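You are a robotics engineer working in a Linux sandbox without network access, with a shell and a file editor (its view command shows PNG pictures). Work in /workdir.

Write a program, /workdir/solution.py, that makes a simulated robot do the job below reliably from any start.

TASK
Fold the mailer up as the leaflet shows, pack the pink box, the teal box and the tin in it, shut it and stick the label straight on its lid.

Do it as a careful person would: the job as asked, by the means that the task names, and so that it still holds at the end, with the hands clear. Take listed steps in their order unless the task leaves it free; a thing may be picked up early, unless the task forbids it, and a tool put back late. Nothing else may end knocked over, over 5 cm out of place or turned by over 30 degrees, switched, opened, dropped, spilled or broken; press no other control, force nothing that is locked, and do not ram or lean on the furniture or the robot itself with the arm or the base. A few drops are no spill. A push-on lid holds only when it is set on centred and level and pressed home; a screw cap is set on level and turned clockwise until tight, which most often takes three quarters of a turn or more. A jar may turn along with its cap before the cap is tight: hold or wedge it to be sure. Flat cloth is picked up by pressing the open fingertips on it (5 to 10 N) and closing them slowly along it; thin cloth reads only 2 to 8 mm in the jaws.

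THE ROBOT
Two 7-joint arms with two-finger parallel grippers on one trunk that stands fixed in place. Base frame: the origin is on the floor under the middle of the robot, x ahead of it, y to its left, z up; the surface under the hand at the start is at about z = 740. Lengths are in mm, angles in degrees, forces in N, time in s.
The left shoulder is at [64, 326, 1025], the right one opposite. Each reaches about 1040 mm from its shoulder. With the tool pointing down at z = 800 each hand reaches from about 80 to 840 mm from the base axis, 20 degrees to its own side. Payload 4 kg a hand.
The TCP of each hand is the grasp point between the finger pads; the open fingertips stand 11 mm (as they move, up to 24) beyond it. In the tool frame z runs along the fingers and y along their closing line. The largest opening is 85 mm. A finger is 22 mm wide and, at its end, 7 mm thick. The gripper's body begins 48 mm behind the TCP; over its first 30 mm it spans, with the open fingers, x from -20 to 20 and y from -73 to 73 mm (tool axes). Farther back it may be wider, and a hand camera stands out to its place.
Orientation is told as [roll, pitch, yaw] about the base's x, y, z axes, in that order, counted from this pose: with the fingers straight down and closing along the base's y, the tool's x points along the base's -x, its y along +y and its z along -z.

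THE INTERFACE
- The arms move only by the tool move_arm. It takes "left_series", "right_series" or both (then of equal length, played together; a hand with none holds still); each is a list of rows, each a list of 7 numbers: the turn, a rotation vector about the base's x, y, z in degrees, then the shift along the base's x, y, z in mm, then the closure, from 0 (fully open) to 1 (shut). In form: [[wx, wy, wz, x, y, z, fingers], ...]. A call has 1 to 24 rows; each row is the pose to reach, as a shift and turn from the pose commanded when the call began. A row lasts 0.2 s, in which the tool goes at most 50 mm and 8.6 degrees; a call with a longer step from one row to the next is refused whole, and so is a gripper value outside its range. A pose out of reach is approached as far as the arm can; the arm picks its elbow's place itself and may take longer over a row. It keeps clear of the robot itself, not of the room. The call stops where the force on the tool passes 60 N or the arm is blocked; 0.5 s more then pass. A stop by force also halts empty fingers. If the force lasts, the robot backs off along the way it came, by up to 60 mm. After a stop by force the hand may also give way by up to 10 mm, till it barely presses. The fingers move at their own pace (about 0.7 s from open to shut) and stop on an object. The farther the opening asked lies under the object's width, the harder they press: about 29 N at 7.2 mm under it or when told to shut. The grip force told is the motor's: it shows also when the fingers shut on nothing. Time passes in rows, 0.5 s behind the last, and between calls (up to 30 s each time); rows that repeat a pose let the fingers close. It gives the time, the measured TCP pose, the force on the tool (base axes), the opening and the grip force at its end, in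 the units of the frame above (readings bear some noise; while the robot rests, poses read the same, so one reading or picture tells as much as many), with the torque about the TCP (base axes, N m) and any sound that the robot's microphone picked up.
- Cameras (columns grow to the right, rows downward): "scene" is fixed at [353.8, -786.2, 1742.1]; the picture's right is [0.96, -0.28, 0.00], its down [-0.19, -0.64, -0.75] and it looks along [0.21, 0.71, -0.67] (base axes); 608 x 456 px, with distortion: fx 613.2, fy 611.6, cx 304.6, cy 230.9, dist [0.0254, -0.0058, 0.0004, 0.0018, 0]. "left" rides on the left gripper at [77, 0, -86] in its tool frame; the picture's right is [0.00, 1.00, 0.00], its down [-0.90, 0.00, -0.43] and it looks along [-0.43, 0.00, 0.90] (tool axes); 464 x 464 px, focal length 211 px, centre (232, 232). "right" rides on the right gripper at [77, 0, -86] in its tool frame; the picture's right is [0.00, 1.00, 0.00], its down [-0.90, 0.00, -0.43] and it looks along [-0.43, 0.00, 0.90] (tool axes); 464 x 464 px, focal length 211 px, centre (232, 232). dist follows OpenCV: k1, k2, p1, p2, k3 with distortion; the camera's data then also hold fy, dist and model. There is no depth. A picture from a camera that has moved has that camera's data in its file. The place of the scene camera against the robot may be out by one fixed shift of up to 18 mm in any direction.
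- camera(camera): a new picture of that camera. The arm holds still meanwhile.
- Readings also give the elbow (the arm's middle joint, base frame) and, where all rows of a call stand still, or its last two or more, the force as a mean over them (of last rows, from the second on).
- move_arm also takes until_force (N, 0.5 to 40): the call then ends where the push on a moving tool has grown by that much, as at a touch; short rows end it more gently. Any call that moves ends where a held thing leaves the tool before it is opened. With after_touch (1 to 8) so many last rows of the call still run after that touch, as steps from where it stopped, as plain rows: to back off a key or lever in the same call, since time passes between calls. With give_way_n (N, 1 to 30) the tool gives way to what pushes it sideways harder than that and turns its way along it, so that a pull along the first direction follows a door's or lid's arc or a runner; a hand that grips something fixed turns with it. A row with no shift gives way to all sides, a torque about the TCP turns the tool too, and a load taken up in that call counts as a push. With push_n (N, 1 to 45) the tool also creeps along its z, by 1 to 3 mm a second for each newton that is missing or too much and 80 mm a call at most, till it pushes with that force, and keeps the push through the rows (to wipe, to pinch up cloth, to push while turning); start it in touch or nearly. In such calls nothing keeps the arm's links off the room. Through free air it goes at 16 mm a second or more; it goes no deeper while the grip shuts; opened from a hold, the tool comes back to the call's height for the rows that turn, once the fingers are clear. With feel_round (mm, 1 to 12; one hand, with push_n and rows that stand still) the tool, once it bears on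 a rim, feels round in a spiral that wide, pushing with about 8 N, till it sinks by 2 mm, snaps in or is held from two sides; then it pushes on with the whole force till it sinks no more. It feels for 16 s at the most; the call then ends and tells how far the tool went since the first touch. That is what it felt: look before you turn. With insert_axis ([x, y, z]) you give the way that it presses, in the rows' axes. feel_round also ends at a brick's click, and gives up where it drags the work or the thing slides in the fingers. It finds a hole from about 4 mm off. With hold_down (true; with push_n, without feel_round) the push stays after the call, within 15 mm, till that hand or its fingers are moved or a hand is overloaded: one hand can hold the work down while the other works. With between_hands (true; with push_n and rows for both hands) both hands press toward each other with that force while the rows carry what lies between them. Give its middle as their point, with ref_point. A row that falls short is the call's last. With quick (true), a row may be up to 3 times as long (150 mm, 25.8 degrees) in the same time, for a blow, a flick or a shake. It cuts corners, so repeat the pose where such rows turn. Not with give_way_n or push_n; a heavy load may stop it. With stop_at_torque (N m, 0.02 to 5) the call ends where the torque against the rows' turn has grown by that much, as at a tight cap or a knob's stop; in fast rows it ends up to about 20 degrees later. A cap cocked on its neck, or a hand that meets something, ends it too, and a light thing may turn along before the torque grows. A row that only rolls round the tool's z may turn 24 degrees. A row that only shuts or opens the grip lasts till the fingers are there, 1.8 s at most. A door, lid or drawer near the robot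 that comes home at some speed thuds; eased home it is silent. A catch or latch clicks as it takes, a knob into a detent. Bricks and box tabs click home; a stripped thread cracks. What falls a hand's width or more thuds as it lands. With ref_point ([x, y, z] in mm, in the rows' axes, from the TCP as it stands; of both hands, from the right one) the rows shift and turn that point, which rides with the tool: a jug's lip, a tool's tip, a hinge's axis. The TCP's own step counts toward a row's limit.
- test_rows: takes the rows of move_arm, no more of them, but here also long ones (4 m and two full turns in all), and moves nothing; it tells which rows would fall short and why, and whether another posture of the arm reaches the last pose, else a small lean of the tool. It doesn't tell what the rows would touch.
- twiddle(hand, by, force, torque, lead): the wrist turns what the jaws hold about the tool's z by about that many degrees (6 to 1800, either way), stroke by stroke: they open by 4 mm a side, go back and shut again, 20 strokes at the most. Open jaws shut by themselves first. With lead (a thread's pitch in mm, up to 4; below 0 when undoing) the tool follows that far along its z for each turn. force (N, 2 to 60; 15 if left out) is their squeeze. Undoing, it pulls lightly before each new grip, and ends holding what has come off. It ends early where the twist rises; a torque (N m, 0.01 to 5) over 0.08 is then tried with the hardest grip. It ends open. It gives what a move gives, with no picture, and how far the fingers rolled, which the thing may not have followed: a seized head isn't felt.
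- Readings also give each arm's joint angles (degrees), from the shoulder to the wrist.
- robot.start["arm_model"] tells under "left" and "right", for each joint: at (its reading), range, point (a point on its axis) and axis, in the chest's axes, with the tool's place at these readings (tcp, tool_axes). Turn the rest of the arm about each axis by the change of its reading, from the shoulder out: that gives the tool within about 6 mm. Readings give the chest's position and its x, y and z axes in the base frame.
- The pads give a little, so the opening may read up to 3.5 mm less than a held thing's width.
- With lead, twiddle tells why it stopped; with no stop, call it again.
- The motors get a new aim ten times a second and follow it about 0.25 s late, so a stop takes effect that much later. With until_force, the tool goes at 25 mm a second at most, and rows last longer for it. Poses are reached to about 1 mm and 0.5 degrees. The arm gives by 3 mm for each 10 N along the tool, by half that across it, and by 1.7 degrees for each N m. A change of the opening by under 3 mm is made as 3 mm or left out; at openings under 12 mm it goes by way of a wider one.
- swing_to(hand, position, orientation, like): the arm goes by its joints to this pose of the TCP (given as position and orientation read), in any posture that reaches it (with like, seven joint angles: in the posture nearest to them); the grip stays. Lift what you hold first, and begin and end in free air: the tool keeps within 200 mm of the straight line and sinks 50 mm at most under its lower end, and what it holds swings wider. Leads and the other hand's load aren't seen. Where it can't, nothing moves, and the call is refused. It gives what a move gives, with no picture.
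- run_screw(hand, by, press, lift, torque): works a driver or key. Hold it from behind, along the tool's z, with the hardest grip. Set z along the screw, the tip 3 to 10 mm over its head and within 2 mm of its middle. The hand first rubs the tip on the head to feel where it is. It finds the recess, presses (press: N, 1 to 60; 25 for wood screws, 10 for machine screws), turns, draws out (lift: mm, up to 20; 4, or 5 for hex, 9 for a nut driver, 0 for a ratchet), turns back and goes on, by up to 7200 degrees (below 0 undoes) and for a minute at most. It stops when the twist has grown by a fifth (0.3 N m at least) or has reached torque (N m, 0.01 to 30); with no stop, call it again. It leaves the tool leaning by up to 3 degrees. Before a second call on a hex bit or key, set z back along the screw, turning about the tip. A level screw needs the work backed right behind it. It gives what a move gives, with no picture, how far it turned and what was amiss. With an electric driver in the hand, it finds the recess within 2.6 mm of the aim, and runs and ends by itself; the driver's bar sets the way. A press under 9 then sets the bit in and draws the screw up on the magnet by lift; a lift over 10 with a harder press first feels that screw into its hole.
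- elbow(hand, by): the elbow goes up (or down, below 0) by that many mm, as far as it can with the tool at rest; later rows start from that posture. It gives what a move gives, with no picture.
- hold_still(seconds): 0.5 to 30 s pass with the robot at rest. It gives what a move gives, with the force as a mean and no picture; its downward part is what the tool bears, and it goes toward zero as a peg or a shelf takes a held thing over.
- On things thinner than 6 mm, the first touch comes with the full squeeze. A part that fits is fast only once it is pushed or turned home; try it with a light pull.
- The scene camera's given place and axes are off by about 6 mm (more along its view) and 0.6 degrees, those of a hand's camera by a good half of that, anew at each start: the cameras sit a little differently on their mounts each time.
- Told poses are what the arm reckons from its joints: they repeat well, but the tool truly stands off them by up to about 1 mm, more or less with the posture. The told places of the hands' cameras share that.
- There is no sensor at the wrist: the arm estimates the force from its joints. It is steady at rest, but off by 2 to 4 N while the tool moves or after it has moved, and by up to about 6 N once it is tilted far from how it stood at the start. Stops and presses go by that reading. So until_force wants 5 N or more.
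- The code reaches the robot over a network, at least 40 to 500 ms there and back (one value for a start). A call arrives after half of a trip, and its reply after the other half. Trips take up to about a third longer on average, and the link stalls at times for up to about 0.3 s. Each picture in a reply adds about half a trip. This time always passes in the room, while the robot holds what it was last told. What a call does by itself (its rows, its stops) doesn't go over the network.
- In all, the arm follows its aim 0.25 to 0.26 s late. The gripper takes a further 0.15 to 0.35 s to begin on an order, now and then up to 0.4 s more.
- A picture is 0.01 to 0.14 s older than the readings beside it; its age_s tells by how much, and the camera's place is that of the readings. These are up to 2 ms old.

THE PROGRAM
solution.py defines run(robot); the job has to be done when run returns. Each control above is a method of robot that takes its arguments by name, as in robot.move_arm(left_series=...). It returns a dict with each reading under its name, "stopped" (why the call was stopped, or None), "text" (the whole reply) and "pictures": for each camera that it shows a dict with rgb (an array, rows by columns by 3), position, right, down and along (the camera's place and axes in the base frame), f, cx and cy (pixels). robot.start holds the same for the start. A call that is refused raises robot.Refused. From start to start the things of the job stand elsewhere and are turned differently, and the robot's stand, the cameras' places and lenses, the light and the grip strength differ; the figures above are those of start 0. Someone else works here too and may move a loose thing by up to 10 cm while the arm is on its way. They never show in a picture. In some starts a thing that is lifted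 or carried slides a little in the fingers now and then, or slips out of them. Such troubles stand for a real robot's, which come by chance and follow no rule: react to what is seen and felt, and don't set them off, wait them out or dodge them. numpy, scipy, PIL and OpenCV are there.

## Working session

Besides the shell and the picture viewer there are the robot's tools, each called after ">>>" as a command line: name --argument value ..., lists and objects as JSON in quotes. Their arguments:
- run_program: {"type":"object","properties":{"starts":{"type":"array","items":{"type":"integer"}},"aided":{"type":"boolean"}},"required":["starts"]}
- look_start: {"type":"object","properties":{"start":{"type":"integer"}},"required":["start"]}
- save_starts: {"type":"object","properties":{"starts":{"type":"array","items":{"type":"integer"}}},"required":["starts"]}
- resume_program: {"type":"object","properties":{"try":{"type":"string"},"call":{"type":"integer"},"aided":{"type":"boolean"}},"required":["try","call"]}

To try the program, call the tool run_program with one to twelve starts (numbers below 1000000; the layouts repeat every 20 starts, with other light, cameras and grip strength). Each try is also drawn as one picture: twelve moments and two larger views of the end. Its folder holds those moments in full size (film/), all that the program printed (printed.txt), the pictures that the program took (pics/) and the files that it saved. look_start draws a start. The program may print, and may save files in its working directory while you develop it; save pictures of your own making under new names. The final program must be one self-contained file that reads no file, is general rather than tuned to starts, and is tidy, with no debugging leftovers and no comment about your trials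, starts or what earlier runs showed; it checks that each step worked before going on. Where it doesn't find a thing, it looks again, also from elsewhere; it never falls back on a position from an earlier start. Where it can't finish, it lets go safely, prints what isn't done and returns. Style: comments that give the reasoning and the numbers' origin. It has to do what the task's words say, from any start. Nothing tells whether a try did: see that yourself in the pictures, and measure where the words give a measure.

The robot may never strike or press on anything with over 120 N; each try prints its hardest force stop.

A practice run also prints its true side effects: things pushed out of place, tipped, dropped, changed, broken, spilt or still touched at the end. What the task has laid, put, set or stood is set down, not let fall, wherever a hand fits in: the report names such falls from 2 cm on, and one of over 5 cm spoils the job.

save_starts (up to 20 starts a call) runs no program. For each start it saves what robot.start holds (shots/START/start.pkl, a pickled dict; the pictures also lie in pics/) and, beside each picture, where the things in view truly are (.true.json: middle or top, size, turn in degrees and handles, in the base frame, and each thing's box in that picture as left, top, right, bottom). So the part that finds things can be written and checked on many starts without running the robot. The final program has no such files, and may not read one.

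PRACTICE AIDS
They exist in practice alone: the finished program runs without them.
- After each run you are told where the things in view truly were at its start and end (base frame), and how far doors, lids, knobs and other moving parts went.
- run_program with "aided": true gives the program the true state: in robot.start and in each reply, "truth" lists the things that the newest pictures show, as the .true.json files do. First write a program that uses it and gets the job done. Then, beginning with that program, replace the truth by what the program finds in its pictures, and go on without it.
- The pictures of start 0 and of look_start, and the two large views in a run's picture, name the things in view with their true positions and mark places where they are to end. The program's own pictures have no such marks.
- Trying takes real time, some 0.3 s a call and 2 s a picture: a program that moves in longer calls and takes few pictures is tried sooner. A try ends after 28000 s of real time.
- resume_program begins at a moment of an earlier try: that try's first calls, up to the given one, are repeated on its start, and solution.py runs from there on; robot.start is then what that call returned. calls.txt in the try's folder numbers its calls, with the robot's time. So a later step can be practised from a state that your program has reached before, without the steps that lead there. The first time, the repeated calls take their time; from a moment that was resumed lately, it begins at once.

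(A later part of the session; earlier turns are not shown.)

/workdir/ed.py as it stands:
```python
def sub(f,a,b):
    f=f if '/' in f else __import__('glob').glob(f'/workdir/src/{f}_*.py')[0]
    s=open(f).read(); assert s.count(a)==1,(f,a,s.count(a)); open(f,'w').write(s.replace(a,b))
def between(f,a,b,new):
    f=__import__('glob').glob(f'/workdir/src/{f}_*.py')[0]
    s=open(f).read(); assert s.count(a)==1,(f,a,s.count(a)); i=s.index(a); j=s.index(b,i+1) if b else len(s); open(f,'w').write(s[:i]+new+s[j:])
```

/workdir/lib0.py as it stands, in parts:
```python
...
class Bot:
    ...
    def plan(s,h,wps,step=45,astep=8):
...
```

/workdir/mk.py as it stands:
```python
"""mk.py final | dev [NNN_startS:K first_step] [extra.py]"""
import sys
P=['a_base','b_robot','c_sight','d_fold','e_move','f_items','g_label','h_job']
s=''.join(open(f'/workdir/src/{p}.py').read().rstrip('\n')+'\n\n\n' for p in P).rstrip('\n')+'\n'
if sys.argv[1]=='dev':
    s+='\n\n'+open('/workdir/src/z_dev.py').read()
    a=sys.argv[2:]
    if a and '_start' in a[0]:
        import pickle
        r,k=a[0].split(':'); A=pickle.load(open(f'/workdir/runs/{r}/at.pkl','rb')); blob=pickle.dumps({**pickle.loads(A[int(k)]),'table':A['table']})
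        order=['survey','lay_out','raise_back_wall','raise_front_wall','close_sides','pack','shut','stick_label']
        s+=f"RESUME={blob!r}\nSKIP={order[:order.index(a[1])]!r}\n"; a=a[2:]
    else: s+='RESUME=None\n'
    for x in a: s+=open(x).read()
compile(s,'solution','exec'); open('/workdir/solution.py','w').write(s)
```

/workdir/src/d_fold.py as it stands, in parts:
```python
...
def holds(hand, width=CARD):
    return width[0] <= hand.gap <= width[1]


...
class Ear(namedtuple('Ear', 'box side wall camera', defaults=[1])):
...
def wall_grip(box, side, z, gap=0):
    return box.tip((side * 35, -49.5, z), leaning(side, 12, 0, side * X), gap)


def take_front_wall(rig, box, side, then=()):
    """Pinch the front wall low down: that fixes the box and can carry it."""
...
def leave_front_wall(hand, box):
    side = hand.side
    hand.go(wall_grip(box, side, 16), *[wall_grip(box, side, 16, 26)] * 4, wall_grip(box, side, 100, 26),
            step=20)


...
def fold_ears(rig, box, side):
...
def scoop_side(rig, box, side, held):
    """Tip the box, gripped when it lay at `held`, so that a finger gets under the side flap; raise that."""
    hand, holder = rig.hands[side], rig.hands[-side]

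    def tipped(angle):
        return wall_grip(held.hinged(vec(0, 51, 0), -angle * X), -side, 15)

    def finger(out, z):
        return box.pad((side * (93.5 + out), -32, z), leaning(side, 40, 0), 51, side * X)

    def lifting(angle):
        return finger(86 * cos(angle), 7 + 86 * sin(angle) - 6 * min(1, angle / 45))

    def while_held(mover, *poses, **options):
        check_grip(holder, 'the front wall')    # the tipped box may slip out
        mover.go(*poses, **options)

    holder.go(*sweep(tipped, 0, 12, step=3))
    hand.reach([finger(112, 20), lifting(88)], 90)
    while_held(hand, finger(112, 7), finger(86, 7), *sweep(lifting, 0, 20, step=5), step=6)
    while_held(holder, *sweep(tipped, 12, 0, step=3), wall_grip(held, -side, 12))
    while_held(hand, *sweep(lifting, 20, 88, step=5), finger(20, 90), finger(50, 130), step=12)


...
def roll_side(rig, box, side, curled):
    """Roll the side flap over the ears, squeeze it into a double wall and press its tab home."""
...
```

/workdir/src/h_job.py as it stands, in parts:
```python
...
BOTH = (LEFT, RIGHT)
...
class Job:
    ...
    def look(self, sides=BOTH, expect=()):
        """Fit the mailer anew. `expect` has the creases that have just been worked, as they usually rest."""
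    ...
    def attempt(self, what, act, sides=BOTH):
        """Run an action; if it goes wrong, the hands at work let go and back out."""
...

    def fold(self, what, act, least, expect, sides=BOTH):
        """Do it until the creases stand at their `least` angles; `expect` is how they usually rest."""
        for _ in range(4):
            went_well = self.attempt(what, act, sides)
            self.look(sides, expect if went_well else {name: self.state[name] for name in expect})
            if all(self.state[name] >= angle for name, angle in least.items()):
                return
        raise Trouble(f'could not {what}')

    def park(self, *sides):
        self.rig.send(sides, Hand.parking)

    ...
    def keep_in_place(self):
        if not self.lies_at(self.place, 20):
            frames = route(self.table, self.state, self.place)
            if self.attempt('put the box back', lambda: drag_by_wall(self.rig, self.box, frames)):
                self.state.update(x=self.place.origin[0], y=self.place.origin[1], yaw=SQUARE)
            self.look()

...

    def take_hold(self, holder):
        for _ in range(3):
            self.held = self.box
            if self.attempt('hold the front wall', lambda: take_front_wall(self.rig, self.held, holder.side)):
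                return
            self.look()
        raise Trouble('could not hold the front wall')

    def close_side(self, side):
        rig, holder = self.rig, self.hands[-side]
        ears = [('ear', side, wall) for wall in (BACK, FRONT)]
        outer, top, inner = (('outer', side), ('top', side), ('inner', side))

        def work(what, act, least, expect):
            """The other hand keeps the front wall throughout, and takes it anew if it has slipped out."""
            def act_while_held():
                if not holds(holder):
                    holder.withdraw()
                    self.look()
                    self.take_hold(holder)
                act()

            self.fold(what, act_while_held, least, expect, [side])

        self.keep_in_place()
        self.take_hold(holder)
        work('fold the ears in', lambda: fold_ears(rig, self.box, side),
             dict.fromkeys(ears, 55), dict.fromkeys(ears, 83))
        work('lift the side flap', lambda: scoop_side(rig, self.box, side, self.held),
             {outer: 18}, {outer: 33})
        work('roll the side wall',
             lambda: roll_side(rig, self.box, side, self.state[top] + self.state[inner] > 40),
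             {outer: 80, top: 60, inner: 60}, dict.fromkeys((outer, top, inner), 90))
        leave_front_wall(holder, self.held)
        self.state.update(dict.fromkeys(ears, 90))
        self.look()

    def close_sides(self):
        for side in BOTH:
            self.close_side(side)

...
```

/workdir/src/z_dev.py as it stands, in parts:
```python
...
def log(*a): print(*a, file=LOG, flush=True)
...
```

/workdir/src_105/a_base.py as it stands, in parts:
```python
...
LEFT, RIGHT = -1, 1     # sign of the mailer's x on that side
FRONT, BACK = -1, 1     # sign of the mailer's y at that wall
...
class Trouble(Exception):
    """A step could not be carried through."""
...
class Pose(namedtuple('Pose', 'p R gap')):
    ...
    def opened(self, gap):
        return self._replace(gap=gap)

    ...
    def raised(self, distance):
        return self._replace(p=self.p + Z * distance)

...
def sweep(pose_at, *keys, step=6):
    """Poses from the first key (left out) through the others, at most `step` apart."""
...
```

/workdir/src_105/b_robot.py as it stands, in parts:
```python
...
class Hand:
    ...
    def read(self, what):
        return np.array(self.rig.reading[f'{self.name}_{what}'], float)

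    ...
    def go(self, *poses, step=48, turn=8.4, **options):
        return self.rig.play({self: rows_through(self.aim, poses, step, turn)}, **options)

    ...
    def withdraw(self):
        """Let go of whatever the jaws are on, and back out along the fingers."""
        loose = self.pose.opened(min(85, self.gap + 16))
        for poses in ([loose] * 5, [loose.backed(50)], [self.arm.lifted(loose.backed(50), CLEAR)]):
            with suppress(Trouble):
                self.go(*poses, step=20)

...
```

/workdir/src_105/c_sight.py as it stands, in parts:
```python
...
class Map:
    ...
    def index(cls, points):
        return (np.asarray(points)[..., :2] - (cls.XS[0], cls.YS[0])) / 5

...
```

```bash
cd /workdir && python3 - <<'E'
from ed import *
sub('d','''    while_held(holder, *sweep(tipped, 12, 0, step=3), wall_grip(held, -side, 12))
''','''    while_held(holder, *sweep(tipped, 12, 0, step=3), wall_grip(held, -side, 12), until_force=22)
''')
sub('d','''# the tipped box may slip out''','''# the tipped box may slide in the fingers, or slip out''')
between('h',"    def fold(self, what","    def park(self",'''    def fold(self, what, act, least, expect, holder=None):
        """Do it until the creases stand at their `least` angles; `expect` is how they usually rest.

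        A `holder` has the front wall meanwhile. It takes it anew after a failure, which may be a slip.
        """
        sides = [-holder.side] if holder else BOTH
        for _ in range(4):
            went_well = self.attempt(what, act, sides)
            self.look(sides, expect if went_well else {name: self.state[name] for name in expect})
            done = all(self.state[name] >= angle for name, angle in least.items())
            if holder and not (done and holds(holder)):
                holder.withdraw()
                self.look()
                self.take_hold(holder)
            if done:
                return
        raise Trouble(f'could not {what}')

    def take_hold(self, holder):
        for _ in range(3):
            self.held = self.box
            if self.attempt('hold the front wall', lambda: take_front_wall(self.rig, self.held, holder.side)):
                return
            self.look()
        raise Trouble('could not hold the front wall')

''')
s=open('src/h_job.py').read()
i=s.rindex("    def take_hold(self, holder):"); j=s.index("    def close_sides(self):")
s=s[:i]+'''    def close_side(self, side):
        rig, holder = self.rig, self.hands[-side]
        ears = [('ear', side, wall) for wall in (BACK, FRONT)]
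        outer, top, inner = (('outer', side), ('top', side), ('inner', side))
        self.keep_in_place()
        self.take_hold(holder)
        self.fold('fold the ears in', lambda: fold_ears(rig, self.box, side),
                  dict.fromkeys(ears, 55), dict.fromkeys(ears, 83), holder)
        self.fold('lift the side flap', lambda: scoop_side(rig, self.box, side, self.held),
                  {outer: 18}, {outer: 33}, holder)
        self.fold('roll the side wall',
                  lambda: roll_side(rig, self.box, side, self.state[top] + self.state[inner] > 40),
                  {outer: 80, top: 60, inner: 60}, dict.fromkeys((outer, top, inner), 90), holder)
        leave_front_wall(holder, self.held)
        self.state.update(dict.fromkeys(ears, 90))
        self.look()

'''+s[j:]
open('src/h_job.py','w').write(s)
E
cat > x_drop.py <<'E'
def EXPERIMENT(job):
    global scoop_side
    s0=scoop_side; plan=[(1,45),(3,45),(1,9)]; play0=job.rig.play; st={'n':None}
    holder=job.hands[LEFT]
    def play(rows,**k):
        r=play0(rows,**k)
        if st['n'] is not None:
            st['n']+=1
            if plan and st['n']==plan[0][0]:
                h=plan.pop(0)[1]; st['n']=None; a=holder.aim
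                log('   SLIP',h)
                if h>30: holder.go(*[a.opened(12).raised(12)]*3,a.opened(12).raised(h),*[a.raised(h)]*4, a._replace(p=a.p+(-19,0,h)), a._replace(p=a.p+(-19,0,0)))
                else:
                    b=wall_grip(job.held,LEFT,15); holder.go(b,step=6); holder.go(*[b.opened(12)]*4,b.opened(12).raised(h),*[b.raised(h)]*5); holder.go(a,step=6)
        return r
    job.rig.play=play
    def scoop(*a):
        st['n']=0
        try: return s0(*a)
        finally: st['n']=None
    scoop_side=scoop
    try: job.close_side(RIGHT)
    except Trouble as e: log('STOP',e)
E
python3 mk.py dev 107_start339:161 close_sides x_drop.py
```

```text
(no output)
```

>>> resume_program --try "107_start339" --call 161 --aided true

```text
start 339: the program ran to its end; ended at 650 s after 52 calls; force stops 0; side effects: none; picture: runs/114_start339/film.png
truly, at the start (base frame, mm): mailer middle [622.0, -50.0, 741.0], turned -116.0 degrees; pink box middle [642.0, 189.0, 752.0], turned -85.0 degrees; mailer inside top [625.0, -52.0, 743.0], turned -116.0 degrees; teal box middle [688.0, 360.0, 752.0], turned -120.0 degrees; tin middle [738.0, 207.0, 750.0], turned 164.0 degrees; label middle [664.0, -349.0, 816.0], turned -69.0 degrees; mailer right inner wall middle [545.0, -205.0, 741.0], turned to 0.0 degrees (shut 90.0, open 0.0); mailer right wall top middle [557.0, -181.0, 741.0], turned to 0.0 degrees (shut 90.0, open 0.0); mailer right outer wall middle [569.0, -156.0, 741.0], turned to -0.0 degrees (shut 90.0, open 0.0); mailer right front ear middle [507.0, -118.0, 741.0], turned to -0.0 degrees (shut 90.0, open 0.0); mailer right back ear middle [637.0, -182.0, 741.0], turned to 0.0 degrees (shut 90.0, open 0.0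); mailer front wall middle [556.0, -18.0, 741.0], turned to 0.0 degrees (shut 90.0, open 0.0); mailer right lid wing middle [709.0, -205.0, 741.0], turned to 0.0 degrees (shut 90.0, open 0.0); mailer back wall middle [688.0, -84.0, 741.0], turned to -0.0 degrees (shut 90.0, open 0.0); label feeder middle [713.0, -330.0, 777.0], turned -69.0 degrees; mailer lid middle [753.0, -116.0, 741.0], turned to -0.0 degrees (shut 90.0, open 0.0)
truly, at the end (base frame, mm): mailer middle [584.0, 44.0, 741.0], turned -91.0 degrees; pink box middle [760.0, 295.0, 752.0], turned -85.0 degrees; mailer inside top [588.0, 44.0, 743.0], turned -91.0 degrees; teal box middle [688.0, 360.0, 752.0], turned -120.0 degrees; tin middle [783.0, 385.0, 750.0], turned 164.0 degrees; label middle [664.0, -349.0, 816.0], turned -69.0 degrees; mailer tuck flap middle [634.0, 43.0, 907.0], turned to 0.0 degrees (shut 90.0, open 0.0); mailer right lid wing middle [633.0, -56.0, 839.0], turned to 0.1 degrees (shut 90.0, open 0.0); mailer left lid wing middle [635.0, 142.0, 839.0], turned to 0.0 degrees (shut 90.0, open 0.0); mailer right wall top middle [583.0, -47.0, 790.0], turned to 91.7 degrees (shut 90.0, open 0.0); mailer left wall top middle [585.0, 134.0, 790.0], turned to 93.5 degrees (shut 90.0, open 0.0); mailer lid middle [634.0, 43.0, 838.0], turned to 0.3 degrees (shut 90.0, open 0.0); mailer right outer wall middle [583.0, -50.0, 766.0], turned to 89.4 degrees (shut 90.0, open 0.0); mailer right inner wall middle [583.0, -43.0, 767.0], turned to 87.4 degrees (shut 90.0, open 0.0); mailer left outer wall middle [585.0, 137.0, 766.0], turned to 89.4 degrees (shut 90.0, open 0.0); mailer left inner wall middle [585.0, 130.0, 766.0], turned to 85.7 degrees (shut 90.0, open 0.0)
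truly, parts that move: mailer right inner wall turns from 90 (shut) to 0 (open) degrees: 0 at the start, -0.1 to 109.8 on the way, 87.4 at the end; mailer right wall top turns from 90 (shut) to 0 (open) degrees: 0 at the start, -0.1 to 98.4 on the way, 91.7 at the end; mailer right outer wall turns from 90 (shut) to 0 (open) degrees: -0 at the start, -0 to 90.5 on the way, 89.4 at the end; mailer right front ear turns from 90 (shut) to 0 (open) degrees: -0 at the start, -43.7 to 146.2 on the way, 89.4 at the end; mailer right back ear turns from 90 (shut) to 0 (open) degrees: 0 at the start, -36.2 to 146.6 on the way, 89.4 at the end; mailer front wall turns from 90 (shut) to 0 (open) degrees: 0 at the start, 0 to 91 on the way, 90.2 at the end; mailer right lid wing turns from 90 (shut) to 0 (open) degrees: 0 at the start, 0 to 0.1 on the way, 0.1 at the end; mailer back wall turns from 90 (shut) to 0 (open) degrees: -0 at the start, -0 to 89.5 on the way, 89.5 at the end
While trying to lift the side flap: the left hand does not have the front wall (its jaws read 0.0 mm)
```

```bash
cd /workdir && cat runs/114*/log.txt
```

```text
== close_side (1,) #0 t=498
hold the front wall #0
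   grip the front wall 2.8
fold the ears in #2
  look #12 t=546 q=0.85 572,31,-89 err 1.2,0.3,-0.1  rfe=83(85) rbe=91(84)
lift the side flap #12
   SLIP 45
   grip the front wall 0.0
!! While trying to lift the side flap: the left hand does not have the front wall (its jaws read 0.0 mm)
  look #20 t=563 q=0.85 576,33,-89 err 0.7,0.4,0.1  row=-1(0?)
  look #26 t=572 q=0.89 584,33,-91 err 0.4,-1.4,0.3 
hold the front wall #26
   grip the front wall 2.8
lift the side flap #28
   grip the front wall 2.8
   SLIP 45
   grip the front wall 2.8
   grip the front wall 2.8
  look #36 t=602 q=0.86 586,42,-91 err 0.1,0.8,-0.2  row=32(33)
roll the side wall #36
   swing right #38
   grip the inner wall 9.2
   heard #45 click
  look #48 t=641 q=0.80 585,43,-91 err 1.4,1.0,-0.4  row=92(89) rwt=90(92) riw=90(87)
  look #52 t=648 q=0.91 584,44,-91 err 0.4,-0.9,0.3 
end 52 648.3
```

```bash
cd /workdir && cp -r src src_115 && python3 mk.py final && cp solution.py final_115.py && awk 'length>110{print FILENAME": "FNR": "length}' solution.py
```

```text
(no output)
```

>>> run_program --starts '[340,341,342,343,344,345,346,347,348,349,359,350]'

```text
start 340: the program ran to its end; ended at 981 s after 339 calls; force stops 0; side effects: none; picture: runs/115_start340/film.png
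truly, at the start (base frame, mm): mailer middle [606.0, 66.0, 741.0], turned -116.0 degrees; pink box middle [514.0, 333.0, 752.0], turned 168.0 degrees; mailer inside top [609.0, 65.0, 743.0], turned -116.0 degrees; teal box middle [752.0, 320.0, 752.0], turned -117.0 degrees; tin middle [744.0, 431.0, 750.0], turned 116.0 degrees; label middle [670.0, -181.0, 816.0], turned -114.0 degrees; mailer right inner wall middle [530.0, -89.0, 741.0], turned to 0.0 degrees (shut 90.0, open 0.0); mailer right wall top middle [542.0, -65.0, 741.0], turned to 0.0 degrees (shut 90.0, open 0.0); mailer right outer wall middle [554.0, -40.0, 741.0], turned to -0.0 degrees (shut 90.0, open 0.0); mailer right back ear middle [623.0, -65.0, 741.0], turned to 0.0 degrees (shut 90.0, open 0.0); mailer right front ear middle [492.0, -2.0, 741.0], turned to -0.0 degrees (shut 90.0, open 0.0); mailer right lid wing middle [695.0, -87.0, 741.0], turned to 0.0 degrees (shut 90.0, open 0.0); label feeder middle [719.0, -203.0, 777.0], turned -114.0 degrees; mailer back wall middle [672.0, 34.0, 741.0], turned to -0.0 degrees (shut 90.0, open 0.0); mailer front wall middle [539.0, 98.0, 741.0], turned to 0.0 degrees (shut 90.0, open 0.0); mailer left front ear middle [589.0, 198.0, 741.0], turned to -0.0 degrees (shut 90.0, open 0.0)
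truly, at the end (base frame, mm): mailer middle [549.0, 88.0, 741.0], turned -88.0 degrees; mailer inside top [553.0, 88.0, 743.0], turned -88.0 degrees; label middle [553.0, 68.0, 790.0], turned -89.0 degrees; mailer left wall top middle [547.0, 179.0, 790.0], turned to 91.0 degrees (shut 90.0, open 0.0); mailer left outer wall middle [547.0, 182.0, 766.0], turned to 89.4 degrees (shut 90.0, open 0.0); mailer left inner wall middle [547.0, 175.0, 767.0], turned to 88.2 degrees (shut 90.0, open 0.0); mailer lid middle [550.0, 88.0, 788.0], turned to 91.5 degrees (shut 90.0, open 0.0); mailer front wall middle [499.0, 87.0, 766.0], turned to 89.2 degrees (shut 90.0, open 0.0); mailer tuck flap middle [502.0, 87.0, 765.0], turned to 87.9 degrees (shut 90.0, open 0.0); label feeder middle [719.0, -203.0, 777.0], turned -114.0 degrees; clear hood middle [583.0, 635.0, 768.0], turned -90.0 degrees; mailer back wall middle [598.0, 90.0, 766.0], turned to 91.3 degrees (shut 90.0, open 0.0); rose gold name plate middle [733.0, 562.0, 760.0], turned -90.0 degrees; mailer right wall top middle [552.0, -2.0, 790.0], turned to 92.1 degrees (shut 90.0, open 0.0); mailer right lid wing middle [552.0, 9.0, 771.0], turned to 97.7 degrees (shut 90.0, open 0.0)
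truly, parts that move: mailer right inner wall turns from 90 (shut) to 0 (open) degrees: 0 at the start, 0 to 109 on the way, 87.1 at the end; mailer right wall top turns from 90 (shut) to 0 (open) degrees: 0 at the start, 0 to 98.4 on the way, 92.1 at the end; mailer right outer wall turns from 90 (shut) to 0 (open) degrees: -0 at the start, -0 to 90.5 on the way, 89.4 at the end; mailer right back ear turns from 90 (shut) to 0 (open) degrees: 0 at the start, -77.4 to 144.8 on the way, 89.4 at the end; mailer right front ear turns from 90 (shut) to 0 (open) degrees: -0 at the start, -77.6 to 152.1 on the way, 89.4 at the end; mailer right lid wing turns from 90 (shut) to 0 (open) degrees: 0 at the start, 0 to 172 on the way, 97.7 at the end; mailer back wall turns from 90 (shut) to 0 (open) degrees: -0 at the start, -0.1 to 162.2 on the way, 91.3 at the end; mailer front wall turns from 90 (shut) to 0 (open) degrees: 0 at the start, 0 to 160.5 on the way, 89.2 at the end
The mailer is folded, packed, shut and labelled.

start 341: the program ran to its end; ended at 940 s after 325 calls; force stops 0; side effects: none; picture: runs/115_start341/film.png
truly, at the start (base frame, mm): mailer middle [535.0, -51.0, 741.0], turned 49.0 degrees; pink box middle [531.0, 247.0, 752.0], turned -129.0 degrees; mailer inside top [532.0, -48.0, 743.0], turned 49.0 degrees; teal box middle [380.0, 207.0, 752.0], turned 8.0 degrees; tin middle [755.0, 283.0, 750.0], turned -36.0 degrees; label middle [570.0, -342.0, 816.0], turned -90.0 degrees; rose gold name plate middle [583.0, 512.0, 760.0], turned -90.0 degrees; mailer right lid wing middle [489.0, 121.0, 741.0], turned to 0.0 degrees (shut 90.0, open 0.0); mailer left wall top middle [439.0, -161.0, 741.0], turned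 to 0.0 degrees (shut 90.0, open 0.0); mailer left outer wall middle [457.0, -140.0, 741.0], turned to -0.0 degrees (shut 90.0, open 0.0); mailer left inner wall middle [421.0, -181.0, 741.0], turned to 0.0 degrees (shut 90.0, open 0.0); mailer left back ear middle [407.0, -87.0, 741.0], turned to 0.0 degrees (shut 90.0, open 0.0); mailer left front ear middle [516.0, -182.0, 741.0], turned to -0.0 degrees (shut 90.0, open 0.0); mailer right back ear middle [553.0, 81.0, 741.0], turned to 0.0 degrees (shut 90.0, open 0.0); white gold name plate middle [583.0, 560.0, 760.0], turned -90.0 degrees; slotted strip middle [583.0, 560.0, 747.0], turned -90.0 degrees
truly, at the end (base frame, mm): mailer middle [574.0, 42.0, 741.0], turned -87.0 degrees; mailer inside top [578.0, 43.0, 743.0], turned -87.0 degrees; label middle [577.0, 23.0, 790.0], turned -86.0 degrees; label feeder middle [623.0, -342.0, 777.0], turned -90.0 degrees; mailer left wall top middle [569.0, 132.0, 790.0], turned to 93.4 degrees (shut 90.0, open 0.0); mailer left outer wall middle [569.0, 136.0, 766.0], turned to 89.4 degrees (shut 90.0, open 0.0); mailer left inner wall middle [569.0, 129.0, 766.0], turned to 85.7 degrees (shut 90.0, open 0.0); mailer right wall top middle [580.0, -48.0, 790.0], turned to 90.7 degrees (shut 90.0, open 0.0); mailer lid middle [575.0, 42.0, 788.0], turned to 91.5 degrees (shut 90.0, open 0.0); mailer front wall middle [525.0, 39.0, 766.0], turned to 89.2 degrees (shut 90.0, open 0.0); mailer tuck flap middle [528.0, 39.0, 765.0], turned to 88.0 degrees (shut 90.0, open 0.0); mailer right outer wall middle [580.0, -51.0, 766.0], turned to 89.4 degrees (shut 90.0, open 0.0); mailer right inner wall middle [579.0, -44.0, 767.0], turned to 88.4 degrees (shut 90.0, open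 0.0); mailer back wall middle [623.0, 45.0, 766.0], turned to 91.3 degrees (shut 90.0, open 0.0)
truly, parts that move: mailer right lid wing turns from 90 (shut) to 0 (open) degrees: 0 at the start, 0 to 172 on the way, 97.5 at the end; mailer left wall top turns from 90 (shut) to 0 (open) degrees: 0 at the start, -0.8 to 98.3 on the way, 93.4 at the end; mailer left outer wall turns from 90 (shut) to 0 (open) degrees: -0 at the start, -0 to 90.5 on the way, 89.4 at the end; mailer left inner wall turns from 90 (shut) to 0 (open) degrees: 0 at the start, 0 to 109.7 on the way, 85.7 at the end; mailer left back ear turns from 90 (shut) to 0 (open) degrees: 0 at the start, -75.5 to 146 on the way, 89.4 at the end; mailer left front ear turns from 90 (shut) to 0 (open) degrees: -0 at the start, -77.8 to 148.3 on the way, 89.4 at the end; mailer right back ear turns from 90 (shut) to 0 (open) degrees: 0 at the start, -75.4 to 145.1 on the way, 89.4 at the end; mailer left lid wing turns from 90 (shut) to 0 (open) degrees: 0 at the start, -1.9 to 172 on the way, 97.4 at the end
The mailer is folded, packed, shut and labelled.

start 342: the program ran to its end; ended at 1023 s after 341 calls; force stops 0; side effects: none; picture: runs/115_start342/film.png
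truly, at the start (base frame, mm): mailer middle [622.0, 16.0, 741.0], turned -10.0 degrees; pink box middle [456.0, 276.0, 752.0], turned -67.0 degrees; mailer inside top [623.0, 19.0, 743.0], turned -10.0 degrees; teal box middle [755.0, 316.0, 752.0], turned 1.0 degrees; tin middle [538.0, 311.0, 750.0], turned 107.0 degrees; label middle [543.0, -398.0, 816.0], turned -62.0 degrees; mailer left front ear middle [500.0, -37.0, 741.0], turned to -0.0 degrees (shut 90.0, open 0.0); clear hood middle [533.0, 535.0, 768.0], turned -90.0 degrees; mailer front wall middle [609.0, -57.0, 741.0], turned to 0.0 degrees (shut 90.0, open 0.0); mailer left lid wing middle [549.0, 178.0, 741.0], turned to 0.0 degrees (shut 90.0, open 0.0); rose gold name plate middle [683.0, 462.0, 760.0], turned -90.0 degrees; mailer tuck flap middle [659.0, 228.0, 741.0], turned to -0.0 degrees (shut 90.0, open 0.0); mailer left outer wall middle [506.0, 36.0, 741.0], turned to -0.0 degrees (shut 90.0, open 0.0); mailer left wall top middle [478.0, 40.0, 741.0], turned to 0.0 degrees (shut 90.0, open 0.0); white gold name plate middle [683.0, 510.0, 760.0], turned -90.0 degrees; mailer left inner wall middle [451.0, 45.0, 741.0], turned to 0.0 degrees (shut 90.0, open 0.0)
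truly, at the end (base frame, mm): mailer middle [572.0, 29.0, 741.0], turned -90.0 degrees; mailer inside top [576.0, 29.0, 743.0], turned -90.0 degrees; label middle [573.0, 10.0, 790.0], turned -90.0 degrees; label feeder middle [591.0, -374.0, 777.0], turned -62.0 degrees; clear hood middle [533.0, 535.0, 768.0], turned -90.0 degrees; mailer left wall top middle [572.0, 119.0, 790.0], turned to 93.6 degrees (shut 90.0, open 0.0); rose gold name plate middle [683.0, 462.0, 760.0], turned -90.0 degrees; mailer left outer wall middle [572.0, 122.0, 766.0], turned to 89.4 degrees (shut 90.0, open 0.0); mailer left inner wall middle [572.0, 115.0, 766.0], turned to 85.5 degrees (shut 90.0, open 0.0); mailer left lid wing middle [572.0, 108.0, 771.0], turned to 98.2 degrees (shut 90.0, open 0.0); slotted strip middle [683.0, 510.0, 747.0], turned -90.0 degrees; mailer right wall top middle [572.0, -61.0, 790.0], turned to 92.4 degrees (shut 90.0, open 0.0); mailer right outer wall middle [572.0, -65.0, 766.0], turned to 89.4 degrees (shut 90.0, open 0.0); mailer right inner wall middle [572.0, -57.0, 767.0], turned to 86.7 degrees (shut 90.0, open 0.0); mailer right lid wing middle [572.0, -51.0, 771.0], turned to 98.3 degrees (shut 90.0, open 0.0); mailer lid middle [572.0, 29.0, 788.0], turned to 91.5 degrees (shut 90.0, open 0.0)
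truly, parts that move: mailer left front ear turns from 90 (shut) to 0 (open) degrees: -0 at the start, -77.6 to 150.7 on the way, 89.4 at the end; mailer front wall turns from 90 (shut) to 0 (open) degrees: 0 at the start, 0 to 160.4 on the way, 89.3 at the end; mailer left lid wing turns from 90 (shut) to 0 (open) degrees: 0 at the start, -0.3 to 172 on the way, 98.2 at the end; mailer tuck flap turns from 90 (shut) to 0 (open) degrees: -0 at the start, -0 to 121.1 on the way, 88 at the end; mailer left outer wall turns from 90 (shut) to 0 (open) degrees: -0 at the start, -0.1 to 90.5 on the way, 89.4 at the end; mailer left wall top turns from 90 (shut) to 0 (open) degrees: 0 at the start, -0.5 to 97.9 on the way, 93.6 at the end; mailer left inner wall turns from 90 (shut) to 0 (open) degrees: 0 at the start, 0 to 109.1 on the way, 85.5 at the end; mailer left back ear turns from 90 (shut) to 0 (open) degrees: 0 at the start, -73.3 to 143 on the way, 89.4 at the end
The mailer is folded, packed, shut and labelled.

start 343: the program ran to its end; ended at 905 s after 336 calls; force stops 0; side effects: none; picture: runs/115_start343/film.png
truly, at the start (base frame, mm): mailer middle [622.0, -18.0, 741.0], turned -62.0 degrees; pink box middle [637.0, 343.0, 752.0], turned -137.0 degrees; mailer inside top [625.0, -16.0, 743.0], turned -62.0 degrees; teal box middle [595.0, 220.0, 752.0], turned 83.0 degrees; tin middle [772.0, 206.0, 750.0], turned -139.0 degrees; label middle [684.0, -298.0, 816.0], turned -76.0 degrees; clear hood middle [633.0, 585.0, 768.0], turned -90.0 degrees; rose gold name plate middle [783.0, 512.0, 760.0], turned -90.0 degrees; mailer front wall middle [557.0, -53.0, 741.0], turned to 0.0 degrees (shut 90.0, open 0.0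); mailer left inner wall middle [539.0, 135.0, 741.0], turned to 0.0 degrees (shut 90.0, open 0.0); mailer right front ear middle [610.0, -150.0, 741.0], turned to -0.0 degrees (shut 90.0, open 0.0); mailer left wall top middle [552.0, 111.0, 741.0], turned to -0.0 degrees (shut 90.0, open 0.0); white gold name plate middle [783.0, 560.0, 760.0], turned -90.0 degrees; mailer left back ear middle [633.0, 115.0, 741.0], turned to 0.0 degrees (shut 90.0, open 0.0); mailer left lid wing middle [704.0, 140.0, 741.0], turned to 0.0 degrees (shut 90.0, open 0.0); mailer left front ear middle [505.0, 46.0, 741.0], turned to -0.0 degrees (shut 90.0, open 0.0)
truly, at the end (base frame, mm): mailer middle [577.0, 65.0, 741.0], turned -90.0 degrees; mailer inside top [581.0, 65.0, 743.0], turned -90.0 degrees; label middle [581.0, 47.0, 790.0], turned -90.0 degrees; mailer left wall top middle [577.0, 155.0, 790.0], turned to 93.6 degrees (shut 90.0, open 0.0); mailer left outer wall middle [577.0, 158.0, 766.0], turned to 89.4 degrees (shut 90.0, open 0.0); mailer left inner wall middle [577.0, 151.0, 766.0], turned to 85.6 degrees (shut 90.0, open 0.0); label feeder middle [735.0, -285.0, 777.0], turned -76.0 degrees; clear hood middle [633.0, 585.0, 768.0], turned -90.0 degrees; mailer lid middle [578.0, 65.0, 788.0], turned to 91.5 degrees (shut 90.0, open 0.0); mailer front wall middle [528.0, 64.0, 766.0], turned to 89.2 degrees (shut 90.0, open 0.0); mailer tuck flap middle [531.0, 64.0, 765.0], turned to 88.0 degrees (shut 90.0, open 0.0); mailer back wall middle [626.0, 65.0, 766.0], turned to 91.3 degrees (shut 90.0, open 0.0); mailer right wall top middle [578.0, -26.0, 791.0], turned to 88.9 degrees (shut 90.0, open 0.0); mailer right outer wall middle [578.0, -29.0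, 766.0], turned to 89.4 degrees (shut 90.0, open 0.0); rose gold name plate middle [783.0, 512.0, 760.0], turned -90.0 degrees; mailer right inner wall middle [578.0, -22.0, 767.0], turned to 90.2 degrees (shut 90.0, open 0.0)
truly, parts that move: mailer front wall turns from 90 (shut) to 0 (open) degrees: 0 at the start, -1 to 160.4 on the way, 89.2 at the end; mailer left inner wall turns from 90 (shut) to 0 (open) degrees: 0 at the start, -0.1 to 109.3 on the way, 85.6 at the end; mailer right front ear turns from 90 (shut) to 0 (open) degrees: -0 at the start, -77.6 to 148.6 on the way, 89.4 at the end; mailer left wall top turns from 90 (shut) to 0 (open) degrees: -0 at the start, -0.7 to 98.4 on the way, 93.6 at the end; mailer left back ear turns from 90 (shut) to 0 (open) degrees: 0 at the start, -75.1 to 148 on the way, 89.4 at the end; mailer left lid wing turns from 90 (shut) to 0 (open) degrees: 0 at the start, 0 to 172 on the way, 98.9 at the end; mailer left front ear turns from 90 (shut) to 0 (open) degrees: -0 at the start, -77.7 to 148.5 on the way, 89.4 at the end; mailer right outer wall turns from 90 (shut) to 0 (open) degrees: -0 at the start, -0 to 90.5 on the way, 89.4 at the end
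The mailer is folded, packed, shut and labelled.

start 344: the program ran to its end; ended at 912 s after 347 calls; force stops 0; side effects: none; picture: runs/115_start344/film.png
truly, at the start (base frame, mm): mailer middle [565.0, -38.0, 741.0], turned -178.0 degrees; pink box middle [448.0, 281.0, 752.0], turned 91.0 degrees; mailer inside top [565.0, -42.0, 743.0], turned -178.0 degrees; teal box middle [720.0, 140.0, 752.0], turned 52.0 degrees; tin middle [565.0, 289.0, 750.0], turned 179.0 degrees; label middle [569.0, -350.0, 816.0], turned -126.0 degrees; mailer right lid wing middle [470.0, -189.0, 741.0], turned to 0.0 degrees (shut 90.0, open 0.0); mailer tuck flap middle [572.0, -253.0, 741.0], turned to -0.0 degrees (shut 90.0, open 0.0); mailer lid middle [570.0, -184.0, 741.0], turned to -0.0 degrees (shut 90.0, open 0.0); mailer right back ear middle [456.0, -114.0, 741.0], turned to 0.0 degrees (shut 90.0, open 0.0); mailer back wall middle [567.0, -112.0, 741.0], turned to -0.0 degrees (shut 90.0, open 0.0); label feeder middle [613.0, -380.0, 777.0], turned -126.0 degrees; mailer left lid wing middle [669.0, -182.0, 741.0], turned to 0.0 degrees (shut 90.0, open 0.0); clear hood middle [533.0, 485.0, 768.0], turned -90.0 degrees; mailer right outer wall middle [447.0, -42.0, 741.0], turned to -0.0 degrees (shut 90.0, open 0.0); mailer right wall top middle [419.0, -43.0, 741.0], turned to -0.0 degrees (shut 90.0, open 0.0)
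truly, at the end (base frame, mm): mailer middle [552.0, 9.0, 741.0], turned -92.0 degrees; mailer inside top [556.0, 9.0, 743.0], turned -92.0 degrees; label middle [552.0, -9.0, 790.0], turned -92.0 degrees; label feeder middle [613.0, -380.0, 777.0], turned -126.0 degrees; clear hood middle [533.0, 485.0, 768.0], turned -90.0 degrees; rose gold name plate middle [683.0, 412.0, 760.0], turned -90.0 degrees; white gold name plate middle [683.0, 460.0, 760.0], turned -90.0 degrees; mailer left wall top middle [555.0, 99.0, 790.0], turned to 93.8 degrees (shut 90.0, open 0.0); slotted strip middle [683.0, 460.0, 747.0], turned -90.0 degrees; mailer right wall top middle [548.0, -81.0, 790.0], turned to 92.5 degrees (shut 90.0, open 0.0); yellow gold name plate middle [683.0, 508.0, 760.0], turned -90.0 degrees; mailer left outer wall middle [555.0, 102.0, 766.0], turned to 89.4 degrees (shut 90.0, open 0.0); mailer left inner wall middle [555.0, 95.0, 766.0], turned to 85.4 degrees (shut 90.0, open 0.0); mailer right outer wall middle [548.0, -85.0, 766.0], turned to 89.4 degrees (shut 90.0, open 0.0); mailer right inner wall middle [548.0, -78.0, 766.0], turned to 86.6 degrees (shut 90.0, open 0.0); mailer right lid wing middle [549.0, -71.0, 771.0], turned to 96.4 degrees (shut 90.0, open 0.0)
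truly, parts that move: mailer right lid wing turns from 90 (shut) to 0 (open) degrees: 0 at the start, 0 to 172 on the way, 96.4 at the end; mailer tuck flap turns from 90 (shut) to 0 (open) degrees: -0 at the start, -0 to 122.6 on the way, 88 at the end; mailer lid turns from 90 (shut) to 0 (open) degrees: -0 at the start, -1.9 to 91.5 on the way, 91.5 at the end; mailer right back ear turns from 90 (shut) to 0 (open) degrees: 0 at the start, -75.5 to 148.5 on the way, 89.4 at the end; mailer back wall turns from 90 (shut) to 0 (open) degrees: -0 at the start, -0 to 161.7 on the way, 91.3 at the end; mailer left lid wing turns from 90 (shut) to 0 (open) degrees: 0 at the start, -0.5 to 172 on the way, 96.6 at the end; mailer right outer wall turns from 90 (shut) to 0 (open) degrees: -0 at the start, -0 to 90.5 on the way, 89.4 at the end; mailer right wall top turns from 90 (shut) to 0 (open) degrees: -0 at the start, -0 to 98.4 on the way, 92.5 at the end
The mailer is folded, packed, shut and labelled.

start 345: the program ran to its end; ended at 982 s after 332 calls; force stops 0; side effects: none; picture: runs/115_start345/film.png
truly, at the start (base frame, mm): mailer middle [597.0, 107.0, 741.0], turned -145.0 degrees; pink box middle [592.0, 330.0, 752.0], turned -145.0 degrees; mailer inside top [599.0, 104.0, 743.0], turned -145.0 degrees; teal box middle [666.0, 384.0, 752.0], turned -28.0 degrees; tin middle [482.0, 245.0, 750.0], turned 82.0 degrees; label middle [528.0, -360.0, 816.0], turned -113.0 degrees; clear hood middle [533.0, 535.0, 768.0], turned -90.0 degrees; mailer right inner wall middle [456.0, 7.0, 741.0], turned to 0.0 degrees (shut 90.0, open 0.0); mailer right wall top middle [478.0, 23.0, 741.0], turned to 0.0 degrees (shut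 90.0, open 0.0); rose gold name plate middle [683.0, 462.0, 760.0], turned -90.0 degrees; mailer right outer wall middle [501.0, 39.0, 741.0], turned to -0.0 degrees (shut 90.0, open 0.0); mailer front wall middle [554.0, 167.0, 741.0], turned to 0.0 degrees (shut 90.0, open 0.0); mailer left front ear middle [646.0, 231.0, 741.0], turned to -0.0 degrees (shut 90.0, open 0.0); mailer right front ear middle [464.0, 102.0, 741.0], turned to -0.0 degrees (shut 90.0, open 0.0); white gold name plate middle [683.0, 510.0, 760.0], turned -90.0 degrees; mailer right back ear middle [548.0, -16.0, 741.0], turned to 0.0 degrees (shut 90.0, open 0.0)
truly, at the end (base frame, mm): mailer middle [573.0, 11.0, 741.0], turned -89.0 degrees; mailer inside top [577.0, 11.0, 743.0], turned -89.0 degrees; label middle [575.0, -6.0, 790.0], turned -88.0 degrees; label feeder middle [577.0, -381.0, 777.0], turned -113.0 degrees; clear hood middle [533.0, 535.0, 768.0], turned -90.0 degrees; rose gold name plate middle [683.0, 462.0, 760.0], turned -90.0 degrees; mailer left wall top middle [571.0, 101.0, 790.0], turned to 93.7 degrees (shut 90.0, open 0.0); mailer left outer wall middle [571.0, 104.0, 766.0], turned to 89.4 degrees (shut 90.0, open 0.0); mailer right wall top middle [575.0, -79.0, 790.0], turned to 92.6 degrees (shut 90.0, open 0.0); slotted strip middle [683.0, 510.0, 747.0], turned -90.0 degrees; mailer left inner wall middle [571.0, 97.0, 766.0], turned to 85.4 degrees (shut 90.0, open 0.0); mailer right outer wall middle [575.0, -83.0, 766.0], turned to 89.4 degrees (shut 90.0, open 0.0); mailer right inner wall middle [575.0, -75.0, 766.0], turned to 86.6 degrees (shut 90.0, open 0.0); mailer right lid wing middle [575.0, -69.0, 771.0], turned to 97.6 degrees (shut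 90.0, open 0.0); mailer lid middle [573.0, 11.0, 788.0], turned to 91.5 degrees (shut 90.0, open 0.0); mailer front wall middle [523.0, 10.0, 766.0], turned to 89.2 degrees (shut 90.0, open 0.0)
truly, parts that move: mailer right inner wall turns from 90 (shut) to 0 (open) degrees: 0 at the start, 0 to 108.6 on the way, 86.6 at the end; mailer right wall top turns from 90 (shut) to 0 (open) degrees: 0 at the start, 0 to 98.2 on the way, 92.6 at the end; mailer right outer wall turns from 90 (shut) to 0 (open) degrees: -0 at the start, -0 to 90.5 on the way, 89.4 at the end; mailer front wall turns from 90 (shut) to 0 (open) degrees: 0 at the start, -0.2 to 160.7 on the way, 89.2 at the end; mailer left front ear turns from 90 (shut) to 0 (open) degrees: -0 at the start, -78.5 to 147.3 on the way, 89.4 at the end; mailer right front ear turns from 90 (shut) to 0 (open) degrees: -0 at the start, -78.4 to 148.5 on the way, 89.4 at the end; mailer right back ear turns from 90 (shut) to 0 (open) degrees: 0 at the start, -76.5 to 143.1 on the way, 89.4 at the end; mailer right lid wing turns from 90 (shut) to 0 (open) degrees: 0 at the start, 0 to 172 on the way, 97.6 at the end
The mailer is folded, packed, shut and labelled.

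start 346: the program ran to its end; ended at 1059 s after 349 calls; force stops 0; side effects: none; picture: runs/115_start346/film.png
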